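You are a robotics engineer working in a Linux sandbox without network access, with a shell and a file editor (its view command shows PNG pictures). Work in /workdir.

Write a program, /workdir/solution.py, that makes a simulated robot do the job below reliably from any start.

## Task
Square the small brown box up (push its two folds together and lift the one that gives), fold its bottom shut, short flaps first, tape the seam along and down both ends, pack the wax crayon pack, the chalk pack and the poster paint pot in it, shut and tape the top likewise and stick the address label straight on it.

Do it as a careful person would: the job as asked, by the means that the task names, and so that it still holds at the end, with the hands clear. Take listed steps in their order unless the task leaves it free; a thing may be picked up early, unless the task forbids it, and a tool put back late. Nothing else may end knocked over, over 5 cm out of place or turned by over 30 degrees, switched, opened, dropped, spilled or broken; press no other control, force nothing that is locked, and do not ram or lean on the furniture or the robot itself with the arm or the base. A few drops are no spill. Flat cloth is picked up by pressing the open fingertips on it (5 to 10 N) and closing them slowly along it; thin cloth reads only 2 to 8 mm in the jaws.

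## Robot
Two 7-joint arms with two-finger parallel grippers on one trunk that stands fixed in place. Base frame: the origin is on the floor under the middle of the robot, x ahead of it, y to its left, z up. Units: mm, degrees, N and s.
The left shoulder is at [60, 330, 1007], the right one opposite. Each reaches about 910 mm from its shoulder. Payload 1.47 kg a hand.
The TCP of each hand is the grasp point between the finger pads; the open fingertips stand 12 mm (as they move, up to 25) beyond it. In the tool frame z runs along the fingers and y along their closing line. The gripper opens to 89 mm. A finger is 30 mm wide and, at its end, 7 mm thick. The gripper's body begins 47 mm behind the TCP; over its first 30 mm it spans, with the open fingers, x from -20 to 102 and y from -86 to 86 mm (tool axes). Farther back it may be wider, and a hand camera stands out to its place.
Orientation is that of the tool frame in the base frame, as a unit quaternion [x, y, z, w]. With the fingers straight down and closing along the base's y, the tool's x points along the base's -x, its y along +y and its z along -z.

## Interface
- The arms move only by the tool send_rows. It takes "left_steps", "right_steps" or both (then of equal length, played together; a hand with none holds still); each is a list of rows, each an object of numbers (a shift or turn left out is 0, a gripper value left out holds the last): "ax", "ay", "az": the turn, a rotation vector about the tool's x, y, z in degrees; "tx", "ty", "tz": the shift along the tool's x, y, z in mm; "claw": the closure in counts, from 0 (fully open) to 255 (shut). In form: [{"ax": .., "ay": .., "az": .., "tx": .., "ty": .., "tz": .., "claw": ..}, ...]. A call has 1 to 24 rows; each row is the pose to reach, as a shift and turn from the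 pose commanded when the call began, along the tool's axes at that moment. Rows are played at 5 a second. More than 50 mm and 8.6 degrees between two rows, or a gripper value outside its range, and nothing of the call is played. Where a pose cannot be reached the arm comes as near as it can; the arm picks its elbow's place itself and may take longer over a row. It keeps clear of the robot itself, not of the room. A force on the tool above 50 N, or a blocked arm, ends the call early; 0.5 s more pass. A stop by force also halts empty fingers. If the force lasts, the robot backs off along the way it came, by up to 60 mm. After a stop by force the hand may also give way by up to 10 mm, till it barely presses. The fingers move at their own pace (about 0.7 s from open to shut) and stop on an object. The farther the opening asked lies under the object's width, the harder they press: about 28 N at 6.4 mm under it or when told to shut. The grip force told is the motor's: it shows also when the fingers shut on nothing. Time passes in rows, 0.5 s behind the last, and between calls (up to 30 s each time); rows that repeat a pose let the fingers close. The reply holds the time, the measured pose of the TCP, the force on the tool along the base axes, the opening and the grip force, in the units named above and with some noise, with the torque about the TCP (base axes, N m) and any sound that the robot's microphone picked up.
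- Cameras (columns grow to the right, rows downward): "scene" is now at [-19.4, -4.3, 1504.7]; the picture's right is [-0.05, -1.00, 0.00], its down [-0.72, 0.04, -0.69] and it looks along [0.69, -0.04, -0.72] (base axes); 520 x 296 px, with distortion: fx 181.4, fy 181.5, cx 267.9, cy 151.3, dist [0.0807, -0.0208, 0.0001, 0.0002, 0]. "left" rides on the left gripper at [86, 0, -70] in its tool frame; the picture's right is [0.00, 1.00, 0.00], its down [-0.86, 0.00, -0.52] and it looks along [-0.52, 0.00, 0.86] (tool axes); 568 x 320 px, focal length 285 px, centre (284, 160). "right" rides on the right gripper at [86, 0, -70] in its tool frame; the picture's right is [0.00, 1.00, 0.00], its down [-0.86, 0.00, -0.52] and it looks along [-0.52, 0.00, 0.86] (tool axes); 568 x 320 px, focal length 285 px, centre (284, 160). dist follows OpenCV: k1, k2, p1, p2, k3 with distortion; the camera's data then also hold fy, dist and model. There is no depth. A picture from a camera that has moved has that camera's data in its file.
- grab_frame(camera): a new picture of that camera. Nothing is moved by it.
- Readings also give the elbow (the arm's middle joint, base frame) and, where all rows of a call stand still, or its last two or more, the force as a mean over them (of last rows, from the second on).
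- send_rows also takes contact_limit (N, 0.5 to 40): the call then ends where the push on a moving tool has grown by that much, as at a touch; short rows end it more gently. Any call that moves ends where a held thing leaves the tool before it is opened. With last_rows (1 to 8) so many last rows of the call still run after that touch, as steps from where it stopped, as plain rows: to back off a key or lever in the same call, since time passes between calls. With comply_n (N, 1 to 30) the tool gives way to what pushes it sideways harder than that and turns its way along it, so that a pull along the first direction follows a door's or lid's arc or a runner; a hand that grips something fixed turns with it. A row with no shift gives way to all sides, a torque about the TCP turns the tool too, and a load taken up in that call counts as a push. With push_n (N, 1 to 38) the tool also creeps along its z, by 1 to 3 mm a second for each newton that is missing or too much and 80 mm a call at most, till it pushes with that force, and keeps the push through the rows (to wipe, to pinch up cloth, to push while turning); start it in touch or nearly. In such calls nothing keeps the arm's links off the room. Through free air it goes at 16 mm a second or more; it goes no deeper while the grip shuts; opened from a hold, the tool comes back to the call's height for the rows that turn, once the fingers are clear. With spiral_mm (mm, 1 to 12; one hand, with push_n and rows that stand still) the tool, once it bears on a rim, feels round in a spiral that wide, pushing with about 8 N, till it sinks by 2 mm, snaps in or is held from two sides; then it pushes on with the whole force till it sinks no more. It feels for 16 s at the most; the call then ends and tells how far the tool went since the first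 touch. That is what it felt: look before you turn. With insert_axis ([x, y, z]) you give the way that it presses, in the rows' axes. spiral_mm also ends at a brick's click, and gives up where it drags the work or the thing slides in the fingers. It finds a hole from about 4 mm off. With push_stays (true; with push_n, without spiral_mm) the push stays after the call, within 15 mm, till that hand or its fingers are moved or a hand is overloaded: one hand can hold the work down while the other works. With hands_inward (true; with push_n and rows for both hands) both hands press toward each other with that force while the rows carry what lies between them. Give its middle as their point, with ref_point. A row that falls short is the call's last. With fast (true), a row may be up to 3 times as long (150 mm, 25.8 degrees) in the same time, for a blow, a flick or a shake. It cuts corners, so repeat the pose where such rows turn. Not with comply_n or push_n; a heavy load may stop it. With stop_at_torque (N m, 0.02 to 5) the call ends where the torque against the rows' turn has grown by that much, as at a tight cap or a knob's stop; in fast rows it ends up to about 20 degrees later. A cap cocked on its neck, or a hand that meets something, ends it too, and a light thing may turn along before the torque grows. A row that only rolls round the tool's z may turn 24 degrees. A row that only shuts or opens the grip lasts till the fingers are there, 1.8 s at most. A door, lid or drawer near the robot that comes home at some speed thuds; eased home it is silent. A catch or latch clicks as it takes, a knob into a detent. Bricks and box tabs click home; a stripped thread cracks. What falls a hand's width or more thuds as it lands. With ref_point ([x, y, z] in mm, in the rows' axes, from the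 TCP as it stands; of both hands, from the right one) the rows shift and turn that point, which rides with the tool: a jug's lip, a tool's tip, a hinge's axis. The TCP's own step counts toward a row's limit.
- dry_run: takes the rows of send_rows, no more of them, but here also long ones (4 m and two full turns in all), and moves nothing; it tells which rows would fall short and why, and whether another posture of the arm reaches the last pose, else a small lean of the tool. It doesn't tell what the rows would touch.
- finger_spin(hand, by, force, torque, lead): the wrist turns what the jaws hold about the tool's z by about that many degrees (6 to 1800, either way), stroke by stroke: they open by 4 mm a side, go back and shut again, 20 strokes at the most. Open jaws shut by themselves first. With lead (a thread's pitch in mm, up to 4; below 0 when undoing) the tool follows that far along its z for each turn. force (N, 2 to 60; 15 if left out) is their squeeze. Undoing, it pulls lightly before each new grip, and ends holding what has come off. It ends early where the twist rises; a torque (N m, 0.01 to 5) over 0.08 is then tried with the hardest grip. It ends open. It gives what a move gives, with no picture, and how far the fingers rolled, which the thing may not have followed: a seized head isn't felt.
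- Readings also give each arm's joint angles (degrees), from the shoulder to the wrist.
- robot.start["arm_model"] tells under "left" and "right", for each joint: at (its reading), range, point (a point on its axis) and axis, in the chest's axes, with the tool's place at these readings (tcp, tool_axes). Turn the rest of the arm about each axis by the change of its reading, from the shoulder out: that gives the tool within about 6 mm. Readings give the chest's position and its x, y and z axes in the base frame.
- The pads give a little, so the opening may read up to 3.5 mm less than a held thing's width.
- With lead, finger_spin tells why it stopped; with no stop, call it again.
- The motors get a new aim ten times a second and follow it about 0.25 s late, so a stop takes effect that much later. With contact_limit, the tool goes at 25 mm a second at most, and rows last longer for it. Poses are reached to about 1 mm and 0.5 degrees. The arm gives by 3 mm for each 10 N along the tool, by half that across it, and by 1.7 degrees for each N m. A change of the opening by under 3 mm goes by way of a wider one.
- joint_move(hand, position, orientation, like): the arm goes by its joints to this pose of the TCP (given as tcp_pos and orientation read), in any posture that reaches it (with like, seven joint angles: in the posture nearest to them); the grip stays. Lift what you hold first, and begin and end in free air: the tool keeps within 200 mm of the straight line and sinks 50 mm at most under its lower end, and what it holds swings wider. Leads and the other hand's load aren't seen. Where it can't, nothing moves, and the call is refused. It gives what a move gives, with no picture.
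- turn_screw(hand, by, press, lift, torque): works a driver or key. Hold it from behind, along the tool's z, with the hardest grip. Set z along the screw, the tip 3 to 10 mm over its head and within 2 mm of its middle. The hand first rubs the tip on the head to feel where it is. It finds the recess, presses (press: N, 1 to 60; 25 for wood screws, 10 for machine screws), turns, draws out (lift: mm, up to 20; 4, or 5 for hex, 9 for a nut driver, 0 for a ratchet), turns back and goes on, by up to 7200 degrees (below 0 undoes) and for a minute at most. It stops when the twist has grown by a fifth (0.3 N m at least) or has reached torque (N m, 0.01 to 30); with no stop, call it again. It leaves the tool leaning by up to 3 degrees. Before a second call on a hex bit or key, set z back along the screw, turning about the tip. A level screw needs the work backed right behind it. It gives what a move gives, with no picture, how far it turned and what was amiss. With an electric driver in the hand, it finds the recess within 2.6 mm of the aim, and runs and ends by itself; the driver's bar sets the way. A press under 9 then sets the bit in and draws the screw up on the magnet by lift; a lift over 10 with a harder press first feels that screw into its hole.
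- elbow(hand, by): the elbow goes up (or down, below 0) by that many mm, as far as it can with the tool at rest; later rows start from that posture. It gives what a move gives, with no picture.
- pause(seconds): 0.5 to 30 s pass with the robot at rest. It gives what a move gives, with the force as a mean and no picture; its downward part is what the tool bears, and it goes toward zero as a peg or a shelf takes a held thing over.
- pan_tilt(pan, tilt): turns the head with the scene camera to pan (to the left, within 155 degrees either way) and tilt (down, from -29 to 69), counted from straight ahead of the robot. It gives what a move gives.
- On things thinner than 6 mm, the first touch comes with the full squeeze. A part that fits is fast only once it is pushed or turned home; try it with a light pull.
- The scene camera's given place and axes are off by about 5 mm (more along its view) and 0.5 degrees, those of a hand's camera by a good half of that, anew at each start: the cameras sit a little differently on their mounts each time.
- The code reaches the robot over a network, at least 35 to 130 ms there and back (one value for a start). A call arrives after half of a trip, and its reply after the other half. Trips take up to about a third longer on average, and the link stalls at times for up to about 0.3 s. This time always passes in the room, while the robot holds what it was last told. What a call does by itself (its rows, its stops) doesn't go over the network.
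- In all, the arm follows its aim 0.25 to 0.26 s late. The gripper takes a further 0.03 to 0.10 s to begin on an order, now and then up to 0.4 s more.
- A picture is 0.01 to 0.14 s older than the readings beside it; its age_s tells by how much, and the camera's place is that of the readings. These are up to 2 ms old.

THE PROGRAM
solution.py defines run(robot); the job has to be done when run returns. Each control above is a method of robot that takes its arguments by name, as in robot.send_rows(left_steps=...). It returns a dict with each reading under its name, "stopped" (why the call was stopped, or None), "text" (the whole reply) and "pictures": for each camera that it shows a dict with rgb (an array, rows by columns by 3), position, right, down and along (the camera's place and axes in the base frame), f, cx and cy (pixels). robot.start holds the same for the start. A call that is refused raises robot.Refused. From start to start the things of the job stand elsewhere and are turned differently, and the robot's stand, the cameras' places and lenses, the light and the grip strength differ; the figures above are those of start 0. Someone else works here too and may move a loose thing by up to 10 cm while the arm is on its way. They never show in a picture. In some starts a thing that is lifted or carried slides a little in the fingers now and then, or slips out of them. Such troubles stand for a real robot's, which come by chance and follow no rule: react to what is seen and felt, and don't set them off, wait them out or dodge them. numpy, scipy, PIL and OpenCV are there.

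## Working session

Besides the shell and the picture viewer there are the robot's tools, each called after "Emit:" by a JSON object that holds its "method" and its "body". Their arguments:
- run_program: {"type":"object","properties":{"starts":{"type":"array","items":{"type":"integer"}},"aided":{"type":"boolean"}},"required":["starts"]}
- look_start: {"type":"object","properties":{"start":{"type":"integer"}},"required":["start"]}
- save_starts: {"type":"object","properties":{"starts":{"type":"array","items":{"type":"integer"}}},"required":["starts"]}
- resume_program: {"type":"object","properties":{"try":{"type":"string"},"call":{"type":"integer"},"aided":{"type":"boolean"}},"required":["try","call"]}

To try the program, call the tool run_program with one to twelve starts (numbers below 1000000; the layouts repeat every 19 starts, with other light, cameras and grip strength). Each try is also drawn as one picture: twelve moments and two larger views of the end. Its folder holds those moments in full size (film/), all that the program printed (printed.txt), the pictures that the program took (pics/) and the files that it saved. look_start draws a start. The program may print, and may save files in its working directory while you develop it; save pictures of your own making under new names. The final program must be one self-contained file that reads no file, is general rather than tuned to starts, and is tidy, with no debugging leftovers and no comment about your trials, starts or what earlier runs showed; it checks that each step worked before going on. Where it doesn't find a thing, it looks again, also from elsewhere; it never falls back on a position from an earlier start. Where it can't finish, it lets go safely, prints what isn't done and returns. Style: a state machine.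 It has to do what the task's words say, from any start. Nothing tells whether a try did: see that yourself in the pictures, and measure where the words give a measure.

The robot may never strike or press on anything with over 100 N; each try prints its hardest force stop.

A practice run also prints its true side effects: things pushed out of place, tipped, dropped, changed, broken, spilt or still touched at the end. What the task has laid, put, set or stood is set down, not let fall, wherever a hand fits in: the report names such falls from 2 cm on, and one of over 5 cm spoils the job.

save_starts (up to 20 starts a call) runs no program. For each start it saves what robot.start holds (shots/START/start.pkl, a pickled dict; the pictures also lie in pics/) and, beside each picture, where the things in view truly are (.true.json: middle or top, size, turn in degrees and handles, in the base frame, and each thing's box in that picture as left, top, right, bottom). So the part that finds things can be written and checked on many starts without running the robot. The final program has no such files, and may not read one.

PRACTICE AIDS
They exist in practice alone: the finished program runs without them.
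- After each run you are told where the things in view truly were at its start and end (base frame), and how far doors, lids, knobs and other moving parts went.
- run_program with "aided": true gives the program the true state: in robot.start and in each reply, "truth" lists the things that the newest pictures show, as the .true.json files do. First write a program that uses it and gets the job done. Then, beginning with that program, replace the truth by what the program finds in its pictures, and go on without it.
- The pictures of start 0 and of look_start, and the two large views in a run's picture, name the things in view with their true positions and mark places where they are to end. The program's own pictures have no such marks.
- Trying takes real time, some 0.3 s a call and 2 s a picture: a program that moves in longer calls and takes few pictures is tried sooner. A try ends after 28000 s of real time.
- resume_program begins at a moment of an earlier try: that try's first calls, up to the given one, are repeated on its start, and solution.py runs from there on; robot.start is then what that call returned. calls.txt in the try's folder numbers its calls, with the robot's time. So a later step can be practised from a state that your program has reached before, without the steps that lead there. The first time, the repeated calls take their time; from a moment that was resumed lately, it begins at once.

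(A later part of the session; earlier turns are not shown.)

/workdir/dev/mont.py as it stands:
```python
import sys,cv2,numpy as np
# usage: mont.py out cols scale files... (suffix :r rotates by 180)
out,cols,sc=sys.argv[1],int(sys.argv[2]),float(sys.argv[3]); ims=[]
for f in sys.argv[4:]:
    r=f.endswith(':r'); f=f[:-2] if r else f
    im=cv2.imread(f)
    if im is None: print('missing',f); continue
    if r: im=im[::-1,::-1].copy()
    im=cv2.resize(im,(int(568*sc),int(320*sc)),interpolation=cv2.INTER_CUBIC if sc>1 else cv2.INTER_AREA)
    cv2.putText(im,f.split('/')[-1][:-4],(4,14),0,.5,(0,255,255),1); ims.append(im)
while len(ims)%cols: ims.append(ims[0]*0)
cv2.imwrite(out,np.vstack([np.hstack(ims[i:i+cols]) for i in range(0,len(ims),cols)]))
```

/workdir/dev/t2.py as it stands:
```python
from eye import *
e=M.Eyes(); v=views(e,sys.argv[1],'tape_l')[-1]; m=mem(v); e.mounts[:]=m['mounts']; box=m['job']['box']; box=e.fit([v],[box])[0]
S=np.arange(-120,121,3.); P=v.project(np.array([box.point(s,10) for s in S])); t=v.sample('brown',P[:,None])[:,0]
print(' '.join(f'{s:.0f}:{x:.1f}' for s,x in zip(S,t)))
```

```bash
cd /workdir; sed -n 260,711p src/d_job.py
```

```text
        arms.go("right", arms.pose("right").backed(65), step=20)
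        aside = np.array([440.0, -560.0, 1080.0])
        arms.go("right", [arms.pose("right").shifted(40 * Z - 40 * X), arms.pose("right")._replace(p=aside)])
        arms.swing("right", Pose(aside, upright(-90)), PLAIN_POSTURE)
        self.box = Box(self.work_place, WORK_ANGLE, bottom_up=True, shear=-11.0)
        return "fold_short_flaps"

    def fold_short_flaps(self):
        """Push both short flaps in at once; the open right hand then holds both down."""
        arms = self.arms
        self.go_home("left")
        arms.swing("left", HOME["left"], WINGED_POSTURE)
        arms.lower_elbow("left", 1190)          # or the wrist would lock straight at the near end
        box = self.observe_box(*HANDS)

        def pushing(flap, folded, radius, offset, lean):
            stage = replace(box, shear=box.shear * np.clip(1 - folded / 50, 0, 1))
            point, _, into = stage.on_flap(flap, max(folded, box.flaps[flap] - 16), radius, offset)
            return touching(point, box.leaning(lean, 0, -box.along if flap == "near" else -box.across), into)

        # The two pushes are offset so that they square the box too.
        left = [pushing("near", folded, radius, -20, 62) for folded, radius in
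                ((-90, 56), (10, 56), (30, 56), (50, 55), (70, 54), (85, 52), (102, 50))]
        right = [reachable("right", (pushing("far", folded, radius, 5, lean) for lean in range(least, 30, 2)))
                 for folded, radius, least in
                 ((-90, 56, 8), (10, 56, 8), (30, 57, 4), (50, 58, 0), (70, 59, 0), (83, 60, 0), (92, 60, 0))]
        arms.move(left=left[0].backed(45), right=within_reach("right", right[0].shifted(55 * Z)),
                  openings=dict.fromkeys(HANDS, 0))
        arms.move(left=left[0], right=[right[0].shifted(25 * Z), right[0]], step=20)
        need(not arms.move(left=left[1:], right=right[1:], step=8, touch=20), "a short flap jammed")
        need(min(arms.force(hand)[2] for hand in HANDS) > 0.5, "a short flap slipped from the finger")
        left, right = pushing("near", 102, 50, 15, 62), pushing("far", 92, 60, -36, 0)
        arms.move(left=left, right=right, step=8, loaded=True)
        R, openings = right.R, np.linspace(0, FULL_OPENING, 9)[1:]
        arms.go("right", [fingertips_at(box.point(-52 * (1 - opening / FULL_OPENING), -36, -6), R, opening)
                          for opening in openings], openings, step=20, loaded=True)
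        hold = arms.aim["right"]
        arms.go("left", left.backed(60).shifted(20 * Z), step=15)
        arms.go("right", [hold.shifted(-18 * Z), hold.shifted(-7 * Z)], step=6, loaded=True)
        self.box = replace(box, shear=0.0, flaps={**box.flaps, "far": 97.0, "near": 97.0})
        box = self.observe_box("left")
        need(min(box.flaps["far"], box.flaps["near"]) > 80, "a short flap sprang up")
        return "fold_long_flaps"

    def fold_long_flaps(self):
        """The left hand rolls one long flap over the short ones, the right one folds the other."""
        arms, box = self.arms, self.box

        def rolling(folded, lift=0.0):
            point, out, into = box.on_flap("left", folded, 58, HALF_LENGTH - 16)
            return Pose(point + (CARD / 2 - lift) * into, frame(-box.along * cos(20) - out * sin(20), out))

        def straddling(folded, inward=22.0):
            point = box.on_flap("right", folded, 55)[0]
            return fingertips_at(point + inward * box.across, upright(box.angle - 90), 44)

        pinch = rolling(box.flaps["left"])
        arms.go("left", pinch.backed(70), 45)
        arms.go("left", pinch, step=25)
        need(1.5 < arms.grip("left", 0) < 7, "the fingers missed the long flap")
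        arms.go("left", [rolling(folded) for folded in (15, 30, 45, 60, 75)], step=8, loaded=True)

        start = box.flaps["right"]
        arms.shift("right", 110 * Z - 10 * box.across, step=20)
        arms.go("right", straddling(start, 0).shifted(55 * Z), 44)
        arms.go("right", straddling(start, 0), step=15)
        need(not arms.go("right", [straddling(folded) for folded in (start, 15, 30, 45, 60, 73)], step=8, touch=20),
             "a long flap jammed")
        arms.go("left", rolling(75, 3), 10, loaded=True)
        arms.go("left", rolling(75, 3).backed(60), step=10, loaded=True)
        arms.go("right", straddling(89), step=5, loaded=True)
        arms.press("right", 10)

        hold = fingertips_at(box.point(82, 0, 12), box.leaning(55, 0, -box.along), 50)
        arms.go("left", [hold.shifted(40 * Z + 40 * box.along), hold.shifted(25 * Z)], 50)
        arms.go("left", hold.shifted(3 * Z), step=10)
        arms.press("left", 20)
        arms.shift("right", 60 * Z, step=20)
        self.box = replace(box, flaps=dict.fromkeys(box.flaps, 90.0))
        box = self.observe_box("right")
        need(min(box.flaps.values()) > 82, "the flaps do not lie flat")
        return "take_gun"

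    # ---- taping

    def gun_on_box(self, along, up, tilt):
        """The hand's pose for the roller's middle over the seam, the gun tilted forward."""
        box = self.box
        ahead = -Z * cos(tilt) - box.along * sin(tilt)
        axes = np.column_stack([ahead, np.cross(ahead, box.across), -box.across])
        return Pose(box.point(along, 0, up) + axes @ self.gun_grasp.p, axes @ self.gun_grasp.R)

    def gun_aloft(self):
        """The hand's pose for the gun hanging in free air beside the box."""
        return Gun(np.zeros(3), -20).hand(self.gun_grasp, roll=70)._replace(p=np.array([600.0, -450.0, 1040.0]))

    def take_gun(self):
        """Take the tape gun by the front of its handle, the fingers tilted if it lies far off."""
        arms = self.arms
        view = view_from_above("right", self.gun.point(-130, 30), 320, self.gun.angle)
        arms.go("right", BY_THE_GUN, FULL_OPENING)
        arms.swing("right", BY_THE_GUN, GUN_POSTURE)
        arms.go("right", view, gently=True)
        for final in (False, True):
            self.gun = self.seek("right", self.look("right"), self.gun)
            tilt = max(gun.tilt_needed() for gun in (self.gun, self.gun_home)[:1 + self.taped])
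            self.gun_grasp = Gun.grasp(tilt)
            grasp = self.gun.hand(self.gun_grasp)
            if not final:
                arms.go("right", within_reach("right", grasp.backed(110)), gently=True)
        arms.go("right", grasp.backed(55), 44)
        need(not arms.go("right", grasp, touch=10), "the fingers came down on the gun")
        need(18 < arms.grip("right", 0) < 26, "the fingers missed the gun's handle")
        arms.carrying.add("right")
        arms.go("right", self.gun.hand(self.gun_grasp, 25, 4), step=10, swing=3)
        if self.taped or tilt:
            return "lay_gun"
        arms.go("right", within_reach("right", self.gun.hand(self.gun_grasp, 70, 15)), step=10, swing=3)
        arms.go("right", self.gun_aloft(), step=25, swing=6, gently=True)
        return "tape"

    def roller_place(self):
        """Where the roller is, along the seam and over the box's upper face."""
        pose = self.arms.pose("right")
        offset = pose.p - pose.R @ self.gun_grasp.R.T @ self.gun_grasp.p - self.box.point()
        return offset @ self.box.along, offset[2]

    def tape(self):
        """Run the tape up the far end, along the seam and down the near end, and cut it.

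        The fingers bear little torque, so the gun always points about the way that it presses.
        """
        arms, at, box = self.arms, self.gun_on_box, self.box
        end, depth = HALF_LENGTH + CARD / 2 + ROLLER, -55 if box.bottom_up else -44
        arms.go("right", [at(-150, 50, -25), at(-145, 10, -62)], step=25, swing=6, gently=True)
        need(not arms.go("right", at(-145, depth, -62), touch=4), "the gun did not get down the far end")
        need(arms.go("right", at(-105, depth, -62), touch=2), "the roller did not meet the box")
        self.gun_grasp = self.gun_grasp.shifted(-(end + self.roller_place()[0]) / sin(62) * X)
        arms.heard.clear()
        arms.go("right", [at(-end, depth, -62)] * 6 + [at(-end, -3, -70)], step=4, push=6.5 * box.along)
        need("rip" in arms.heard, "the tape did not take on the box")
        arms.go("right", [at(-end - 4, 4, -60), at(-end, 16, -35), at(-106, 19, -5)], step=5)
        need(arms.go("right", at(-106, 0, -5), touch=2.5), "the roller did not meet the seam")
        self.gun_grasp = self.gun_grasp.shifted((ROLLER - self.roller_place()[1]) * X)
        arms.go("right", [at(-106, ROLLER, -5)] * 4 + [at(0, ROLLER, -5)], step=6, push=-4 * Z)

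        hold = touching(box.point(25, 58), box.leaning(35, 30, heading(box.angle - 56)), -Z)
        arms.shift("left", 30 * Z, step=15)
        arms.go("left", [hold.shifted(45 * Z + 70 * box.along + 20 * box.across), hold.shifted(25 * Z)], 0)
        arms.go("left", hold.shifted(4 * Z), step=10)
        arms.press("left", 20)

        arms.go("right", [at(40, ROLLER, 10), at(70, ROLLER, 25), at(107, ROLLER, 40)], step=6, push=-3 * Z)
        arms.go("right", [at(end - 4, 17, 60), at(end + 6, 8, 80), at(end + 7, -9, 92)], step=5)
        arms.go("right", [at(end + 7, -9, 92)] * 8 + [at(end + 7, -58, 92)], step=4, push=-6.5 * box.along)
        end = self.roller_place()[0]
        need("snap" not in arms.heard, "the tape tore")
        arms.go("right", at(end + 1, -58, 92))
        for tilt in (55, 48, 44, 40, 36, 32, 28):
            blade = 26.1 * cos(tilt) - 11.3 * sin(tilt)
            arms.go("right", at(end + max(0, blade - 12), -58, tilt), step=8, swing=3, loaded=True)
            if "snap" in arms.heard:
                break
        arms.go("right", at(152, -58, tilt), step=6, loaded=True)
        arms.go("right", [at(165, 40, 30), at(0, 80, 10)], step=20)
        need("snap" in arms.heard, "the tape was not cut")
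        arms.shift("left", 50 * Z + 10 * box.across, step=15)
        self.taped = True
        return "lay_gun"

    def lay_gun(self):
        """Lay the gun in its place or, if that takes another grasp, as near to it as this one reaches."""
        arms, grasp = self.arms, self.gun_grasp
        spot = self.gun_home.hand(grasp if self.taped else Gun.grasp(0), 25)
        self.gun = replace(self.gun_home, roller=self.gun_home.roller + within_reach("right", spot, 8 * (not self.taped)).p - spot.p)
        if arms.pose("right").p[2] > 900:
            arms.go("right", [self.gun_aloft(), within_reach("right", self.gun.hand(grasp, 70, 15))],
                    step=25, swing=6, gently=True)
        arms.go("right", [self.gun.hand(grasp, 25, 4), self.gun.hand(grasp, 8)], step=10, swing=3)
        need(arms.go("right", self.gun.hand(grasp, -10), touch=6), "the gun did not come to rest")
        arms.grip("right", 44)
        arms.go("right", arms.pose("right").backed(70))
        astray = norm(self.gun.roller - self.gun_home.roller) > 30
        if not self.taped or astray and not self.box.bottom_up:
            return "take_gun"
        arms.go("right", BY_THE_GUN)
        return "check_tape"

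    def check_tape(self):
        box = self.observe_box(*HANDS)
        self.arms.go("right", reachable("right", (looking(box.point(along, -190, 130), box.point(-70, 0, -30), box.angle - 160)
                                                  for along in range(-260, -150, 10))), gently=True)
        self.look("right")
        self.arms.go("right", self.box_view("right"))
        self.go_home("left")
        return "turn_over" if box.bottom_up else "take_label"

    def turn_over(self):
        """Pinch one of the flaps that the box stands on, and turn the box onto its bottom."""
        arms, box = self.arms, self.box
        goal = Box(self.work_place, WORK_ANGLE, bottom_up=False)

        def turned(angle):
            share = np.clip((angle - 30) / 120, 0, 1)
            R = turn(Z, share * (goal.angle - box.angle)) @ turn(box.along, angle)
            middle = box.foot + share * (goal.foot - box.foot) + (90 + 45 * np.sqrt(abs(sin(angle)))) * Z
            return Pose(middle + R @ (100 * box.along - HALF_WIDTH * box.across - 71 * Z), R @ frame(-box.along, Z))

        def clear_of(pose):
            return Pose(pose.backed(80).p + 110 * Z, turn(box.across, 25) @ pose.R)

        pinch = turned(0)
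        hold = fingertips_at(box.point(-10), upright(box.angle - 180), FULL_OPENING)
        aside = Pose(np.array([540.0, 40.0, 1000.0]), upright(-35, 80))
        arms.go("left", [LEVEL, aside, clear_of(pinch)], 26)
        arms.go("right", [hold.shifted(60 * Z), hold.shifted(3 * Z)], step=25)
        free = arms.pose("right")
        arms.press("right", 22)
        drag = (arms.pose("right").p - free.p) @ box.across
        arms.go("right", arms.aim["right"].shifted(-1.2 * drag * box.across), loaded=True)
        arms.go("left", [pinch.backed(55), pinch.backed(42)], step=25)
        for sway in (2, -2, 4, -4, 0):
            if not arms.go("left", pinch, step=5, touch=9):
                break
            steady = arms.aim["right"]          # swaying the box frees the short flap, which has to give way
            arms.go("right", [steady.shifted(sway * box.across), steady], step=1, loaded=True)
        else:
            raise Trouble("the fingers did not get round the flap")
        need(1.5 < arms.grip("left", 0) < 7, "the fingers missed the flap")
        arms.carrying.add("left")
        arms.shift("right", 30 * Z, step=20)
        arms.go("right", Pose(HOME["right"].p + [60, -40, 0], upright(-80)))
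        arms.go("left", [turned(angle) for angle in (2, 6, *range(15, 166, 15), 172)], step=15)
        arms.go("left", turned(180).shifted(12 * Z), step=8)
        need(arms.go("left", turned(180).shifted(-14 * Z), touch=6), "the box did not come to stand")
        steady = Pose(arms.pose("left").p - 140 * goal.along, goal.leaning(10, 0, -goal.along))
        arms.go("right", [within_reach("right", steady.shifted(110 * Z)), steady.backed(55), steady], 34, step=25)
        need(1.5 < arms.grip("right", 0) < 7, "the fingers missed the flap")
        arms.grip("left", 12)
        arms.go("left", arms.pose("left").backed(55), step=10)
        arms.grip("right", 24)
        arms.go("right", arms.pose("right").backed(60), step=15)
        self.go_home("left", [clear_of(turned(180)), Pose(aside.p + [20, 80, 30], aside.R @ turn(Z, -90)), LEVEL])
        self.box, self.taped = replace(goal, flaps={**goal.flaps, "near": 17.0}), False
        self.observe_box("right")
        return "spread_flaps"

    def spread_flaps(self):
        """Open the hand inside the box, which bends the long flaps out of its way."""
        arms, box = self.arms, self.box

        def inside(up):
            return Pose(box.point(15, 0, up), upright(box.angle - 90))

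        arms.go("right", inside(130), 20)
        need(not arms.go("right", inside(-25), touch=5), "the hand did not get into the box")
        for opening, up in ((55, -29), (68, -35), (80, -41), (FULL_OPENING, -47)):
            arms.go("right", inside(up), opening, loaded=True)
        arms.grip("right", 20)
        arms.go("right", inside(140))
        self.observe_box("right")
        return "fetch"

    # ---- packing

    def grasps(self, good, hand):
        """The ways in which the hand can take the good, best first, each as (room, pose)."""
        angles = np.arange(0, 360, 15) if good.name == POT else good.angle + np.array([0, 180])
        ahead = bearing(good.foot - SHOULDERS[hand])
        ways = []
        for angle, tilt in itertools.product(angles, (0,) if hand == "right" else (0, 15, -15, 30, -30, 45)):
            twist = abs(wrap(angle - ahead))
            lowest = good.foot[2] + 5 + 24 * cos(tilt) + 15 * abs(sin(tilt))
            pose = Pose(at_height(good.foot, max(lowest, good.top[2] - 2)), upright(angle, tilt))
            if hand == "right" and good.name != POT:
                pose = pose.shifted(25 * heading(angle)).at_height(max(pose.p[2], good.foot[2] + 33))
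            if twist < 130 and max(span(hand, pose), span(hand, pose.backed(80))) < EASY_SPAN + 6:
                room = min(self.room(pose.backed(back), good.size[1] + 22, good.name) for back in (0, 40))
                ways.append((min(room, 20) - 0.15 * abs(tilt) - 0.03 * twist, room, pose))
        return [(room, pose) for _, room, pose in sorted(ways, key=lambda way: -way[0])]

    def best_grasp(self, good):
        """The right hand's grasp if it has one with room enough, else the left hand's."""
        ways = [(hand, *way) for hand in ("right", "left") for way in self.grasps(good, hand)[:1]]
        need(ways, f"the {good.name} is out of reach")
        hand, _, pose = max(ways, key=lambda way: min(way[1], 6))
        return hand, pose

    def outline(self, good, pose):
        """Points on the good in the tool frame of a hand that holds it in this pose."""
        grid = np.array(list(itertools.product(np.linspace(-0.5, 0.5, 5), (-0.5, 0, 0.5), (0, 0.5, 1))))
        return (good.foot + grid * good.size @ turn(Z, good.angle).T - pose.p) @ pose.R

    def turn_hand(self, hand, goal, height):
        """Go to the goal at a safe height, the hand turning by way of straight ahead."""
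        start = self.arms.pose(hand)
        ahead = bearing(goal.p - SHOULDERS[hand])
        twists = [wrap(bearing(pose.R[:, 1]) + 90 - ahead) for pose in (start, goal)]
        middle = Pose((start.p + goal.p) / 2, upright(ahead + np.mean(twists)))
        way = [start, middle, goal] if abs(twists[0] - twists[1]) > 90 else [start, goal]
        way = [within_reach(hand, pose.at_height(max(height, pose.p[2]))) for pose in way]
        self.arms.go(hand, way + [goal], step=35, gently=True)

    def fetch(self):
        """Take up the next good; the left hand passes on what the right one cannot reach."""
        arms = self.arms
        name = GOODS[len(self.packed)]
        for _ in range(4):
            good = self.things[name]
            hand, grasp = self.best_grasp(good)
            other = HANDS[hand == "left"]
            if other == "left":
                self.turn_hand(other, HOME[other], 900)
            arms.grip(hand, FULL_OPENING)
            self.turn_hand(hand, within_reach(hand, grasp.backed(110)), 980 if hand == "right" else 900)
            self.things[name] = self.seek(hand, self.look(hand), good)
            good, was = self.things[name], good
            if norm(good.foot - was.foot) < 15 and self.best_grasp(good)[0] == hand:
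                break
        else:
            raise Trouble(f"the {name} does not stay in place")
        grasp = min((pose for _, pose in self.grasps(good, hand)), key=lambda pose: norm(grasp.turn_to(pose)))
        arms.go(hand, grasp.backed(45), good.size[1] + 22)
        need(not arms.go(hand, grasp, touch=8), f"the fingers came down on the {name}")
        need(abs(arms.grip(hand, 0) + 1.5 - good.size[1]) < 5, f"the fingers missed the {name}")
        arms.carrying.add(hand)
        load = self.outline(good, grasp)
        sidesteps = [0 * X] + [45 * heading(angle) for angle in range(90, 271, 45)]
        sidestep = max(sidesteps, key=lambda step: min(12, *(
            self.room(grasp.shifted(step + up * Z), good.size[1], name, load) for up in (10, 35, 60, 85))))
        arms.go(hand, [grasp.shifted(8 * Z), grasp.shifted(sidestep + 10 * Z),
                       within_reach(hand, grasp.shifted(sidestep + 80 * Z))], step=20)
        self.grasp = grasp
        return "pack" if hand == "right" else "pass_on"

    def pass_on(self):
        """The left hand sets its good down on a free spot that the right hand reaches."""
        arms, grasp = self.arms, self.grasp
        good = self.things[GOODS[len(self.packed)]]
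        load, choices = self.outline(good, grasp), []
        facing = bearing(grasp.R[:, 1]) + 90
        for x, y, angle in itertools.product((-117, -87, -57), range(-60, 161, 20), range(-90, 61, 30)):
            foot = np.array([self.mat.foot[0] + x, y, good.foot[2]])
            R = turn(Z, angle - facing)
            pose = Pose(foot + R @ (grasp.p - good.foot), R @ grasp.R)
            if span("left", pose.backed(60)) < EASY_SPAN:
                room = self.room(pose, good.size[1] + 14, good.name, load)
                moved = replace(good, foot=foot, angle=good.angle + angle - facing)
                reach = span("right", Pose(foot + 140 * Z, upright(0)))
                choices.append((min(room, 25) - 0.3 * max(0, reach - 590) - 0.02 * abs(angle), room, pose, moved))
        choices.sort(key=lambda choice: -choice[0])
        spot = next(((pose, moved) for _, room, pose, moved in choices
                     if room > 8 and any(room > 10 for room, _ in self.grasps(moved, "right")[:1])), None)
        need(spot, f"there is no free spot for the {good.name}")
        pose, moved = spot
        self.turn_hand("left", within_reach("left", pose.shifted(100 * Z)), 885)
        arms.go("left", pose.shifted(12 * Z), step=25)
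        need(arms.go("left", pose.shifted(-12 * Z), touch=3), f"the {good.name} did not come to rest")
        arms.grip("left", good.size[1] + 14)
        self.things[good.name] = moved
        arms.go("left", arms.pose("left").backed(70), step=25)
        return "fetch"

    def pack(self):
        """Set the good down in the box: the packs on each other, the pot beside them."""
        arms, box = self.arms, self.box
        good = self.things[GOODS[len(self.packed)]]
        held = self.grasp.p[2] - good.foot[2]
        if good.name == POT:
            R, base, way = upright(box.angle + 60), 0, [(-40, 150), (-47, 60), (-47, 0)]
        else:
            R, way = upright(box.angle - 60), [(-5, 150), (-5, 63), (8, 28), (20, -2)]
            base = sum(SIZES[name][2] for name in self.packed)
        poses = [Pose(box.point(along, 0, up), R) for along, up in way]
        rest = poses[-1].at_height(box.foot[2] + FLOOR + base + held)
        self.turn_hand("right", poses[0], 985)
        arms.go("right", poses[0].shifted(-20 * Z), step=20)
        need(arms.go("right", poses[1:] + [rest.shifted(-10 * Z)], touch=4), f"the {good.name} found no rest")
        need(arms.pose("right").p[2] < rest.p[2] + 26, f"the {good.name} did not go down into the box")
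        arms.grip("right", good.size[1] + 5)
        self.packed.append(self.things.pop(good.name).name)
        arms.shift("right", (good.size[2] - held + 32) * Z, step=15)
        arms.grip("right", 20)
        arms.go("right", poses[::-1], step=25)
        self.turn_hand("right", self.box_view("right"), 985)
        self.observe_box("right")
        return "fetch" if len(self.packed) < len(GOODS) else "fold_short_flaps"

    # ---- the label

    @staticmethod
    def edgewise(point, angle, dip, skew):
        """Fingers one over the other on a sheet that runs along the heading and dips, skew to it."""
        return Pose(point, turn(Z, angle) @ turn(Y, dip) @ turn(Z, skew) @ frame(X, Y))

    def take_label(self):
        """Pinch the label's overhanging end and lift it off the feeder."""
        arms, label = self.arms, self.things[LABEL]
        arms.go("left", view_from_above("left", label.foot, 260, label.angle), gently=True)
        label = self.seek("left", self.look("left"), label)
        self.go_home("left")
        end = label.foot - 82 * heading(label.angle)

        self.skew = next((skew for skew in range(0, -40, -5) if norm(
            self.edgewise(end, label.angle, 15, skew).backed(255).p - SHOULDERS["left"]) < 580), -40)

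        def near(back, up, dip):
            return self.edgewise(end - back * heading(label.angle) + up * Z, label.angle, dip, self.skew)

        arms.go("left", [LEVEL, EDGEWISE])
        arms.swing("left", EDGEWISE, LABEL_POSTURE)
        arms.go("left", [near(70, 150, 0), near(60, 55, 0), near(31, 17, 15)], 20)
        need(not arms.go("left", near(8, 4, 15), touch=8), "the fingers met the feeder")
        arms.grip("left", 0)
        arms.go("left", near(16, 55, 15), step=10)
        arms.go("left", near(60, 190, 0), step=15)
        return "stick_label"

    def stick_label(self):
        """Lay the label along one long flap, from its free end on, and press it down."""
        arms = self.arms
        box = self.observe_box("right")
        way = [self.edgewise(box.point(along, 39, up), box.angle - 90, dip, self.skew) for along, up, dip in
               ((60, 140, 0), (60, 100, 0), (68, 70, 5), (78, 45, 12), (86, 25, 20), (88, 20, 25))]
        arms.move(left=way[0], right=looking(box.point(0, -200, 130), box.point(0, 39, 30), box.angle - 180),
                  step=20, gently=True)
        self.look("right")
        arms.go("left", way[1:], step=6)

        def press(along):
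            pose = fingertips_at(box.point(along, 38), upright(box.angle - 180), 70)
            arms.go("right", pose.shifted(45 * Z), 70)
            arms.go("right", pose.shifted(4 * Z), step=15)
            arms.press("right", 12, rows=6)

        press(-20)
        arms.go("left", way[-1].shifted(4 * Z), 10)
        arms.go("left", way[-1].shifted(4 * Z + 60 * box.along), step=5)
        arms.go("left", way[-1].shifted(60 * Z + 120 * box.along), step=20)
        for along in (35, -38):
            arms.shift("right", 25 * Z, step=20)
            press(along)
        arms.shift("right", 60 * Z, step=20)
        arms.go("left", EDGEWISE)
        self.observe_box("right")
        self.go_home("right")
        return None


def run(robot):
    job = Job(Arms(robot), Eyes())
    job.run()
```

Emit:
{"method": "resume_program", "body": {"try": "059_start20", "call": 114, "aided": true}}

```text
start 20: the program ran to its end; ended at 368 s after 47 calls; force stops 0; side effects: parcel gun is still touched; picture: runs/060_start20/film.png
truly, at the start (base frame, mm): small brown box middle [656.0, -293.0, 734.0], turned -93.0 degrees; wax crayon pack middle [592.0, -68.0, 741.0], turned 75.0 degrees; small brown box inside top [612.0, -290.0, 810.0], turned -93.0 degrees; chalk pack middle [578.0, 50.0, 748.0], turned -8.0 degrees; poster paint pot middle [554.0, 138.0, 758.0], turned -7.0 degrees; address label middle [806.0, -21.0, 805.0], turned -72.0 degrees; small brown box left bottom flap middle [574.0, -253.0, 740.0], turned to 0.0 degrees (shut 90.0, open 0.0); small brown box front bottom flap middle [568.0, -288.0, 734.0], turned to 0.0 degrees (shut 90.0, open 0.0); small brown box back bottom flap middle [560.0, -438.0, 743.0], turned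 to 0.0 degrees (shut 90.0, open 0.0)
truly, at the end (base frame, mm): small brown box middle [564.0, -307.0, 858.0], turned -39.0 degrees; wax crayon pack middle [592.0, -68.0, 741.0], turned 75.0 degrees; small brown box inside top [613.0, -248.0, 903.0], turned -39.0 degrees; address label middle [806.0, -21.0, 805.0], turned -72.0 degrees; red tape gun middle [636.0, -455.0, 1055.0], turned -20.0 degrees; small brown box left bottom flap middle [555.0, -200.0, 905.0], turned to 89.7 degrees (shut 90.0, open 0.0); small brown box left wall middle [526.0, -177.0, 858.0], turned to 90.5 degrees (shut 90.0, open 0.0); small brown box front bottom flap middle [588.0, -278.0, 909.0], turned to 90.0 degrees (shut 90.0, open 0.0); small brown box right wall middle [699.0, -318.0, 858.0], turned to 90.5 degrees (shut 90.0, open 0.0); small brown box back bottom flap middle [636.0, -217.0, 909.0], turned to 90.0 degrees (shut 90.0, open 0.0); small brown box left top flap middle [526.0, -177.0, 774.0], turned to -0.0 degrees (shut 90.0, open 0.0); small brown box back wall middle [660.0, -187.0, 858.0], turned to 89.5 degrees (shut 90.0, open 0.0); small brown box front top flap middle [565.0, -307.0, 770.0], turned to 0.7 degrees (shut 90.0, open 0.0); small brown box right top flap middle [699.0, -318.0, 774.0], turned to 0.0 degrees (shut 90.0, open 0.0)
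truly, parts that move: small brown box left bottom flap turns from 90 (shut) to 0 (open) degrees: 0 at the start, 0 to 98.4 on the way, 89.7 at the end; small brown box front bottom flap turns from 90 (shut) to 0 (open) degrees: 0 at the start, 0 to 90.3 on the way, 90 at the end; small brown box back bottom flap turns from 90 (shut) to 0 (open) degrees: 0 at the start, -2 to 90.3 on the way, 90 at the end; small brown box back wall turns from 90 (shut) to 0 (open) degrees: 178 at the start, 46.6 to 178 on the way, 89.5 at the end; small brown box back top flap turns from 90 (shut) to 0 (open) degrees: 0 at the start, -0.1 to 1.4 on the way, 0.8 at the end; small brown box left wall turns from 90 (shut) to 0 (open) degrees: 2 at the start, 2 to 133.4 on the way, 90.5 at the end; small brown box front top flap turns from 90 (shut) to 0 (open) degrees: 0 at the start, -0.9 to 1.4 on the way, 0.7 at the end; small brown box left top flap turns from 90 (shut) to 0 (open) degrees: 0 at the start, 0 to 0 on the way, -0 at the end
HALT tape 161
```

```bash
cd /workdir; dev/py dev/tp.py runs/060_start20 2>&1 | tail -60; dev/py dev/t2.py runs/060_start20 2>&1 | tail; grep -n -A14 "EXP push 2.5" runs/060_start20/log.txt | cut -c1-400 | head -30; cat dev/tp.py
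```

```text
Traceback (most recent call last):
  File "/workdir/dev/tp.py", line 3, in <module>
    L=open(f'/workdir/runs/{run}/log.txt').read().split('\n'); out=[]; print('--',run)
      ~~~~^^^^^^^^^^^^^^^^^^^^^^^^^^^^^^^^
FileNotFoundError: [Errno 2] No such file or directory: '/workdir/runs/runs/060_start20/log.txt'
Traceback (most recent call last):
  File "/workdir/dev/t2.py", line 2, in <module>
    e=M.Eyes(); v=views(e,sys.argv[1],'tape_l')[-1]; m=mem(v); e.mounts[:]=m['mounts']; box=m['job']['box']; box=e.fit([v],[box])[0]
                  ~~~~~~~~~~~~~~~~~~~~~~~~~~~~~^^^^
IndexError: list index out of range
44:EXP push 2.5
45-136 L1585 t313 |r 728 -340 1095 F -0 -2 1 w22 J -20 23 1 100 100 73 61 |(l F -1 -0 19) | box[566 -309 858] y-38 t90
46-      roller s-97.5 h9.6 F -0.9 1.0
47-clock: 313.2
48-left_tcp_pos: [538.4, -189.4, 935.1]
49-left_orientation: [0.825, -0.311, 0.442, 0.168]
50-left_contact_force: [-1.3, -0.1, 19.2]
51-left_still pressing with: 20
52-left_torque: [-0.13, -0.09, -0.04]
53-left_gripper_width: 50.7
54-left_gripper_force: 2.3
55-left_joint angles: [-8.3, 52.2, 68.2, 103.1, -120.8, 33.5, 85.8]
56-left_elbow: [306.0, 316.7, 1171.2]
57-right_tcp_pos: [728.2, -339.5, 1094.9]
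58-right_orientation: [-0.277, 0.652, 0.334, 0.622]
--
101:EXP push 2.5
102-150 L1585 t347 |r 662 -286 1095 F -0 -0 -1 w22 J -19 9 3 118 104 71 56 |(l F -2 0 19) | box[566 -309 858] y-38 t90
103-      roller s-12.6 h9.4 F 0.0 -0.9
104-clock: 346.9
105-left_tcp_pos: [538.5, -189.5, 935.1]
106-left_orientation: [0.825, -0.31, 0.442, 0.168]
107-left_contact_force: [-1.5, 0.1, 19.1]
108-left_still pressing with: 20
109-left_torque: [-0.12, -0.1, -0.06]
110-left_gripper_width: 50.7
111-left_gripper_force: 2.3
112-left_joint angles: [-8.3, 52.2, 68.1, 103.1, -120.8, 33.5, 85.8]
113-left_elbow: [306.0, 316.7, 1171.2]
114-right_tcp_pos: [661.8, -286.0, 1094.8]
import sys,re
for run in sys.argv[1:]:
    L=open(f'/workdir/runs/{run}/log.txt').read().split('\n'); out=[]; print('--',run)
    for i,l in enumerate(L):
        if l.startswith(('EXP','!!!!')): out.append('\n'+l[:150]+'\n')
        if l.startswith('===== tape'): out.append('\n')
        if l.strip().startswith('roller') and ' |r ' in L[i-1]:
            p=L[i-1]; m=re.search(r's(\S+) h(\S+) F (\S+) (\S+)',l); h=re.search(r'heard: ([a-z, ]*[a-z])',p)
            snd=''.join(w.strip()[0].upper() for w in h.group(1).split(',')) if h else ''
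            s,hh,F,Fz=map(float,m.groups())
            out.append(f"{p.split()[0]}[{s:.1f},{hh:.1f}|{F:.1f},{Fz:.1f}]{snd}{'*' if 'TOUCH' in p else '!' if 'STOP' in p else ''}")
    print(' '.join(out))
```

```bash
cd /workdir; dev/py dev/tp.py 060_start20 2>&1 | tail -60; dev/py dev/t2.py 060_start20 2>&1 | tail;  sed -n 58,75p runs/060_start20/log.txt | cut -c1-300; ls runs/060_start20
```

```text
-- 060_start20

 115[-151.5,29.8|-0.7,-4.2] 116[-104.8,23.9|0.9,-4.5] 
EXP weight -4.0 grip 27.8
 119[-105.0,14.3|0.4,-3.0] 120[-104.6,13.8|-0.7,-3.3] 122[-104.5,12.2|0.2,-4.0] 124[-104.4,12.4|0.3,-4.2] 126[-104.9,11.1|0.5,-4.1] 128[-104.6,10.6|-0.8,-4.3] 130[-104.2,10.0|0.6,-4.3] 132[-105.1,9.8|-0.2,-3.1] 134[-104.4,9.5|-0.2,-0.1]R 
EXP push 2.5
 136[-97.5,9.6|-0.9,1.0] 
EXP push 3
 138[-90.3,9.7|-0.9,-0.4]R 
EXP push 3.5
 140[-82.3,9.5|-1.1,-0.9] 
EXP push 4
 142[-73.9,9.2|-0.2,-1.9] 
EXP push 4.5
 144[-65.7,9.6|0.1,-0.1]R 
EXP push 3.5
 146[-47.9,9.6|-0.3,0.2] 
EXP push 3
 148[-30.0,9.5|-0.3,-1.0]R 
EXP push 2.5
 150[-12.6,9.4|0.0,-0.9] 
EXP push 2
 152[5.4,9.4|-0.0,-1.8] 
EXP push 1.5
 154[23.8,9.3|0.0,-1.8] 156[24.5,59.9|-0.2,-5.3] 157[-287.8,98.0|0.1,-3.7]S
-120:0.3 -117:0.9 -114:1.7 -111:2.5 -108:2.8 -105:2.8 -102:2.8 -99:2.8 -96:2.8 -93:2.8 -90:2.8 -87:2.8 -84:2.8 -81:2.8 -78:2.8 -75:2.8 -72:2.8 -69:2.8 -66:2.8 -63:2.8 -60:2.9 -57:2.9 -54:2.9 -51:2.9 -48:2.9 -45:2.9 -42:2.6 -39:2.1 -36:1.6 -33:1.5 -30:1.5 -27:1.5 -24:1.6 -21:1.5 -18:1.5 -15:1.6 -12:1.5 -9:1.6 -6:1.5 -3:1.5 0:1.5 3:1.5 6:1.5 9:1.6 12:1.5 15:1.5 18:1.5 21:1.5 24:1.6 27:1.5 30:1.5 33:1.5 36:1.5 39:1.5 42:1.5 45:1.5 48:1.5 51:1.5 54:1.5 57:1.5 60:1.5 63:1.5 66:1.5 69:1.5 72:1.5 75:1.5 78:1.5 81:1.5 84:1.5 87:1.5 90:1.5 93:1.5 96:1.5 99:1.5 102:1.5 105:1.4 108:2.0 111:1.5 114:1.5 117:1.3 120:1.2
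right_orientation: [-0.277, 0.652, 0.334, 0.622]
right_contact_force: [-0.2, -1.7, 1.0]
right_torque: [0.12, 0.2, 0.0]
right_gripper_width: 22.2
right_gripper_force: 27.8
right_joint angles: [-20.4, 22.8, 1.4, 99.7, 100.4, 73.1, 61.0]
right_elbow: [213.3, -387.6, 1255.5]
right joints allow a turn about the tool's z of: [110.0, -230.0]
chest position: [-0.4, 0.1, 1007.1]
chest axes: [[1.0, 0.0, 0.0004], [0.0, 1.0, -0.0001], [-0.0004, 0.0001, 1.0]]
head pan, tilt: [-10.8, 48.2]
137 L1587 t315 |(l F -1 1 20) |(r F 1 -2 2) | box[566 -309 858] y-38 t90
      roller s-97.9 h9.5 F -1.8 2.2
EXP push 3
138 L1585 t318 |r 722 -335 1095 F 2 0 -0 w22 J -20 22 2 102 101 73 60 |(l F -2 0 19) | box[566 -309 858] y-38 t90 heard: rip
      roller s-90.3 h9.7 F -0.9 -0.4
139 L1587 t319 |(l F -2 1 20) | box[566 -309 858] y-38 t90
      roller s-89.8 h9.7 F 1.1 -1.9
calls.txt
film
film.png
log.txt
mem_114_tape.txt
pics
printed.txt
solution.py
v118_tape_r.pkl
v118_tape_r.png
v161_tape_l.pkl
v161_tape_l.png
```

```bash
cd /workdir; cat dev/mock.py; ls dev; grep -A70 "===== tape" runs/057_start20/log.txt | grep "|r " | cut -c1-90 | awk 'NR%2==0' | head -24
```

```text
import sys,glob,pickle,numpy as np
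sys.path.insert(0,'/workdir/dev')
from scipy.spatial.transform import Rotation as Rot
from scipy.spatial import cKDTree
from kin import Kin, load as kload
import tab
src=''.join(open(f).read() for f in sorted(glob.glob('/workdir/src/[a-d]_*.py')))
import types; M=types.ModuleType('sol'); sys.modules['sol']=M; exec(compile(src,'sol','exec'),M.__dict__)
M.need=lambda c,m:None
np.set_printoptions(precision=0,suppress=True,linewidth=190)
K=kload(0)
def jac(k,q):
    pp,RR,P,A=k.fk(q,True); return pp,RR,np.vstack([np.cross(A,pp-P).T,200*A.T]),P
def step(k,q,pose):
    for it in range(12):
        pp,RR,J,P=jac(k,q); e=np.r_[pose.p-pp,200*Rot.from_matrix(pose.R@RR.T).as_rotvec()]
        n=np.linalg.norm(e)
        if n<.7: break
        free=np.ones(7,bool)
        for _ in range(3):
            Jf=J*free; dq=np.degrees(Jf.T@np.linalg.solve(Jf@Jf.T+25*np.eye(6),e*min(1,18/n))); bad=(q+dq<k.rng[:,0]+1)|(q+dq>k.rng[:,1]-1)
            if not (bad&free).any(): break
            free&=~bad
        q=np.clip(q+dq,k.rng[:,0]+1,k.rng[:,1]-1)
    return q,n,np.linalg.svd(J*(np.minimum(q-k.rng[:,0],k.rng[:,1]-q)>2),compute_uv=False)[-1],P
def margin(k,q):
    m=np.minimum(q-k.rng[:,0],k.rng[:,1]-q); return m.min(),int(m.argmin())+1
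def track(h,q,poses):
    k=K[h]; out=[]
    for p in poses:
        q0=q; q,e,sv,P=step(k,q,p); out.append((q,e,sv,margin(k,q)[0],P[3],P[4]))
    return out
def solutions(h,pose,n=150,seed=0):
    k=K[h]; rng=np.random.default_rng(seed); S=[]
    for _ in range(n):
        q,e=k.ik(pose.p,pose.R,rng.uniform(k.rng[:,0]+15,k.rng[:,1]-15),40)
        if e<.5 and all(np.abs(q-s).max()>12 for s in S): S.append(q)
    return S
def nearest(h,pose,like):
    k=K[h]; like=np.array(like,float); q,e=k.ik(pose.p,pose.R,like,60); C=[q] if e<.5 else []
    if not C or np.linalg.norm(q-like)>50: C+=sorted(solutions(h,pose,30),key=lambda q:np.linalg.norm(q-like))[:2]
    out=[]
    for q in C:
        for _ in range(40):
            J=jac(k,q)[2]; n=np.linalg.svd(J)[2][-1]; d=np.clip(n@(like-q),-6,6)
            q2=step(k,q+d*n*.7,pose)[0]
            if abs(d)<.5 or margin(k,q2)[0]<2: break
            q=q2
        out.append(q)
    return min(out,key=lambda q:np.linalg.norm(q-like))
class S: state=''; job=None; notes={}; rows=[]; count={}
def line():
    f=sys._getframe()
    while f and f.f_code.co_name!=S.state: f=f.f_back
    return f.f_lineno if f else 0
def note(kind,val,bad,extra=''):
    if bad:
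        k=(S.state+str(S.count[S.state]),kind)
        if k not in S.notes or bad>S.notes[k][0]: S.notes[k]=(bad,round(val),'L%d'%line(),extra)
class Mock:
    class Refused(Exception): pass
    def __init__(s,i,check=True):
        s.start=pickle.load(open(f'/workdir/shots/{i}/start.pkl','rb')); s.docheck=check
        s.q={h:np.array(s.start[h+'_joint angles']) for h in M.HANDS}; s.w=dict(left=89.,right=89.)
        s.P={h:M.Pose(np.array(s.start[h+'_tcp_pos']),Rot.from_quat(s.start[h+'_orientation']).as_matrix()) for h in M.HANDS}; s.t=0; s.n=0
    def reply(s,stopped=None):
        r=dict(stopped=stopped,text='',clock=s.t); s.n+=1
        for h in M.HANDS: r.update({h+'_tcp_pos':s.P[h].p,h+'_orientation':Rot.from_matrix(s.P[h].R).as_quat(),h+'_gripper_width':s.w[h],h+'_contact_force':np.zeros(3),h+'_joint angles':s.q[h],h+'_elbow':K[h].fk(s.q[h],True)[2][3]})
        if S.state=='square_up': r['right_contact_force']=np.array([0,-16.,0])
        if S.state=='tape': r['text']='heard: rip, snap' if S.job.arms.pose('right').R[2,2]>S.snap else ''
        return r
    def check(s,hs,swing=False):
        for h in hs:
            s.q[h],e,sv,P=step(K[h],s.q[h],s.P[h]); m,j=margin(K[h],s.q[h]); q=s.q[h]
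            S.rows.append((S.state+str(S.count[S.state]),line(),h,s.P[h],q,swing))
            note(h[0]+' ik',e,max(0,e-2),q); note(h[0]+' j%d'%j,m,max(0,7-m),q); note(h[0]+' sv',sv,max(0,SV-sv)*(abs(q[4])+abs(q[0])>8),q)
        if not s.docheck: return
        pts={h:M.hand_points(round(s.w[h]))@s.P[h].R.T+s.P[h].p for h in M.HANDS}
        d=cKDTree(pts['left']).query(pts['right'])[0].min(); note('hands',d,max(0,22-d))
        for h in hs:
            sp=M.span(h,s.P[h]); note(h[0]+' span',sp,max(0,sp-632,150-sp))
            if S.job.gun and S.state!='survey':
                for t in S.job.obstacles():
                    if t.name=='box' or (t.name in('gun','tape roll') and 'gun' in S.state) or (S.state in('fetch','pass_on','pack') and t.name==M.GOODS[min(2,len(S.job.packed))]) or (t.name==M.LABEL and 'label' in S.state): continue
                    d=t.distance(pts[h]); note(h[0]+' '+t.name,d,max(0,10-d))
            on=pts[h][pts[h][:,0]>490]
            if len(on) and S.state not in('square_up','straighten'): z=on[:,2].min()-730; note(h[0]+' table',z,max(0,-z))
    def send_rows(s,left_steps=None,right_steps=None,**kw):
        st={h:v for h,v in zip(M.HANDS,(left_steps,right_steps)) if v}; P0=dict(s.P); n=len(next(iter(st.values()))); assert n<=24
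        for i in range(n):
            for h,rows in st.items():
                r=rows[i]; new=M.Pose(P0[h].p+P0[h].R@[r['tx'],r['ty'],r['tz']],P0[h].R@Rot.from_rotvec([r['ax'],r['ay'],r['az']],degrees=True).as_matrix())
                assert M.norm(new.p-s.P[h].p)<50 and M.norm(new.turn_to(s.P[h]))<8.6,(S.state,line())
                s.t+=max(.2,M.norm(new.p-s.P[h].p)/25*('contact_limit' in kw))/len(st); s.P[h]=new
                if 'claw' in r: s.w[h]=89*(1-r['claw']/255)
            s.check(st)
            if S.state=='tape' and 'right' in st and kw.get('contact_limit')==2 and S.job.roller_place()[0]>-126: return s.reply('as much as')
            if S.state=='tape' and 'right' in st and kw.get('contact_limit')==2.5 and S.job.roller_place()[1]<13: return s.reply('as much as')
        s.t+=.6; r=s.reply()
        if 'push_n' in kw: r[next(iter(st))+'_contact_force']=np.array([0,0,kw['push_n']*1.])
        return r
    def joint_move(s,hand,position,orientation,like):
        s.P[hand]=M.Pose(np.array(position),Rot.from_quat(orientation).as_matrix()); s.q[hand]=nearest(hand,s.P[hand],like); s.t+=4; s.check([hand],True); return s.reply()
    def elbow(s,hand,by):
        k=K[hand]; q=s.q[hand]; z=lambda q:k.fk(q,True)[2][3][2]; goal=z(q)+by
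        for _ in range(200):
            if abs(z(q)-goal)<2: break
            v=np.linalg.svd(jac(k,q)[2])[2][-1]; q=step(k,q+v*2*np.sign((z(q+v)-z(q))*(goal-z(q))),s.P[hand])[0]
        s.q[hand]=q; s.t+=3; return s.reply()
    def pause(s,seconds): return s.reply()
SV=22; S.snap=2
MATY={}
class E:
    def __init__(s,i,yaw=-5):
        s.T=T=tab.truth(i); s.yaw=yaw; s.n=0
        if i==16: s.T=T={**tab.truth(10),**s.T}
        t=T['small brown box']; g=T['red tape gun']
        s.first={n:M.Thing(n,M.at_height(T[n]['centre'],805 if n==M.LABEL else 730),M.wrap(T[n]['yaw']+90,180),M.SIZES[n]) for n in (*M.GOODS,M.LABEL)}
        s.first['box']=M.Tube(M.at_height(np.array(t['centre'])-112*M.heading(t['yaw']),732),t['yaw']+90)
        s.first['tape gun']=M.Gun(M.at_height(np.array(g['centre'])+M.turn(M.Z,g['yaw'])@[143.5,-50,0],759),g['yaw'])
        s.first[M.MAT]=M.Thing(M.MAT,np.array([727. if i in(7,13) else 677.5,MATY.get(i,s.first['box'].middle[1]),730]),0,M.SIZES[M.MAT])
    def view(s,arms,hand): s.n+=1
    def fit(s,views,things,**k): return things
    def best_fit(s,views,prior,extent=0): return 1,s.find(views,prior)
    def find(s,views,prior,extent=0):
        if S.state=='survey': return s.first[prior.name]
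        if S.state=='fold_short_flaps' and prior.flaps['far']>90 and prior.bottom_up: return M.replace(prior,angle=prior.angle+s.yaw)
        return prior
    def __getattr__(s,n): return lambda *a,**k:1
def play(i,check=True,yaw=-5):
    r=Mock(i,check); S.notes={}; S.rows=[]; S.count={}; job=S.job=M.Job(M.Arms(r),E(i,yaw)); state='survey'; seq=[]
    while state and len(seq)<60:
        S.state=state; seq.append(state); S.count[state]=S.count.get(state,0)+1
        try: state=getattr(job,state)()
        except Exception as e:
            import traceback; print(traceback.format_exc()[-600:]); break
    return r,job,seq
if __name__=='__main__':
    for a in sys.argv[1:]:
        if '=' in a: exec(a,M.__dict__)
    for i in [int(a) for a in sys.argv[1:] if a.isdigit()]:
        r,job,seq=play(i,'-k' not in sys.argv,(-1,-4,-8)[i%3])
        print('==',i,'t',round(r.t),'calls',r.n,'pics',job.eyes.n,'relays',seq.count('pass_on'),'guns',seq.count('take_gun'),'y',job.work_place[1])
        for k,v in S.notes.items(): print('  ',*k,*v[1:])
build.py
cache.py
e1.py
e10.py
e11.py
e12.py
e13.py
e14.py
e15.py
e16.py
e17.py
e18.py
e19.py
e2.py
e20.py
e21.py
e22.py
e23.py
e24.py
e25.py
e3.py
e4.py
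e5.py
e6.py
e7.py
e8.py
e9.py
explore_lib.py
eye.py
f1.py
f2.py
f3.py
f4.py
f5.py
fitctl.py
g.py
hand.py
harness.py
ikscan.py
kin.py
lg.sh
load.py
mock.py
mont.py
mv.sh
py
scan.py
sub.py
t1.py
t2.py
tab.py
tp.py
vis.py
x1.py
x2.py
x3.py
x4.py
```

```bash
cd /workdir; ls runs/057_start20/*gun*png; cat dev/mv.sh; dev/py - <<'E'
import cv2,glob,numpy as np
f=sorted(glob.glob('/workdir/runs/057_start20/*take_gun*png'))[:2]+['/workdir/runs/060_start20/v118_tape_r.png','/workdir/runs/060_start20/v161_tape_l.png']
im=[cv2.resize(cv2.imread(x),None,fx=1.5,fy=1.5,interpolation=cv2.INTER_CUBIC) for x in f]
cv2.imwrite('/workdir/m.png',np.vstack([np.hstack(im[:2]),np.hstack(im[2:])]))
E
```

```text
runs/057_start20/v092_take_gun_r.png
runs/057_start20/v094_take_gun_r.png
runs/057_start20/v106_take_gun_r.png
runs/057_start20/v108_take_gun_r.png
#!/bin/bash
# mv.sh run cols scale n1 n2 ... : montage of a run's kept pictures by call number
r=$1; c=$2; s=$3; shift 3; fs=()
for n in "$@"; do fs+=($(ls /workdir/runs/$r/[vp]$(printf %03d $n)_*.png | head -1)); done
rm -f /workdir/m.png; /workdir/dev/py /workdir/dev/mont.py /workdir/m.png $c $s "${fs[@]}"
```

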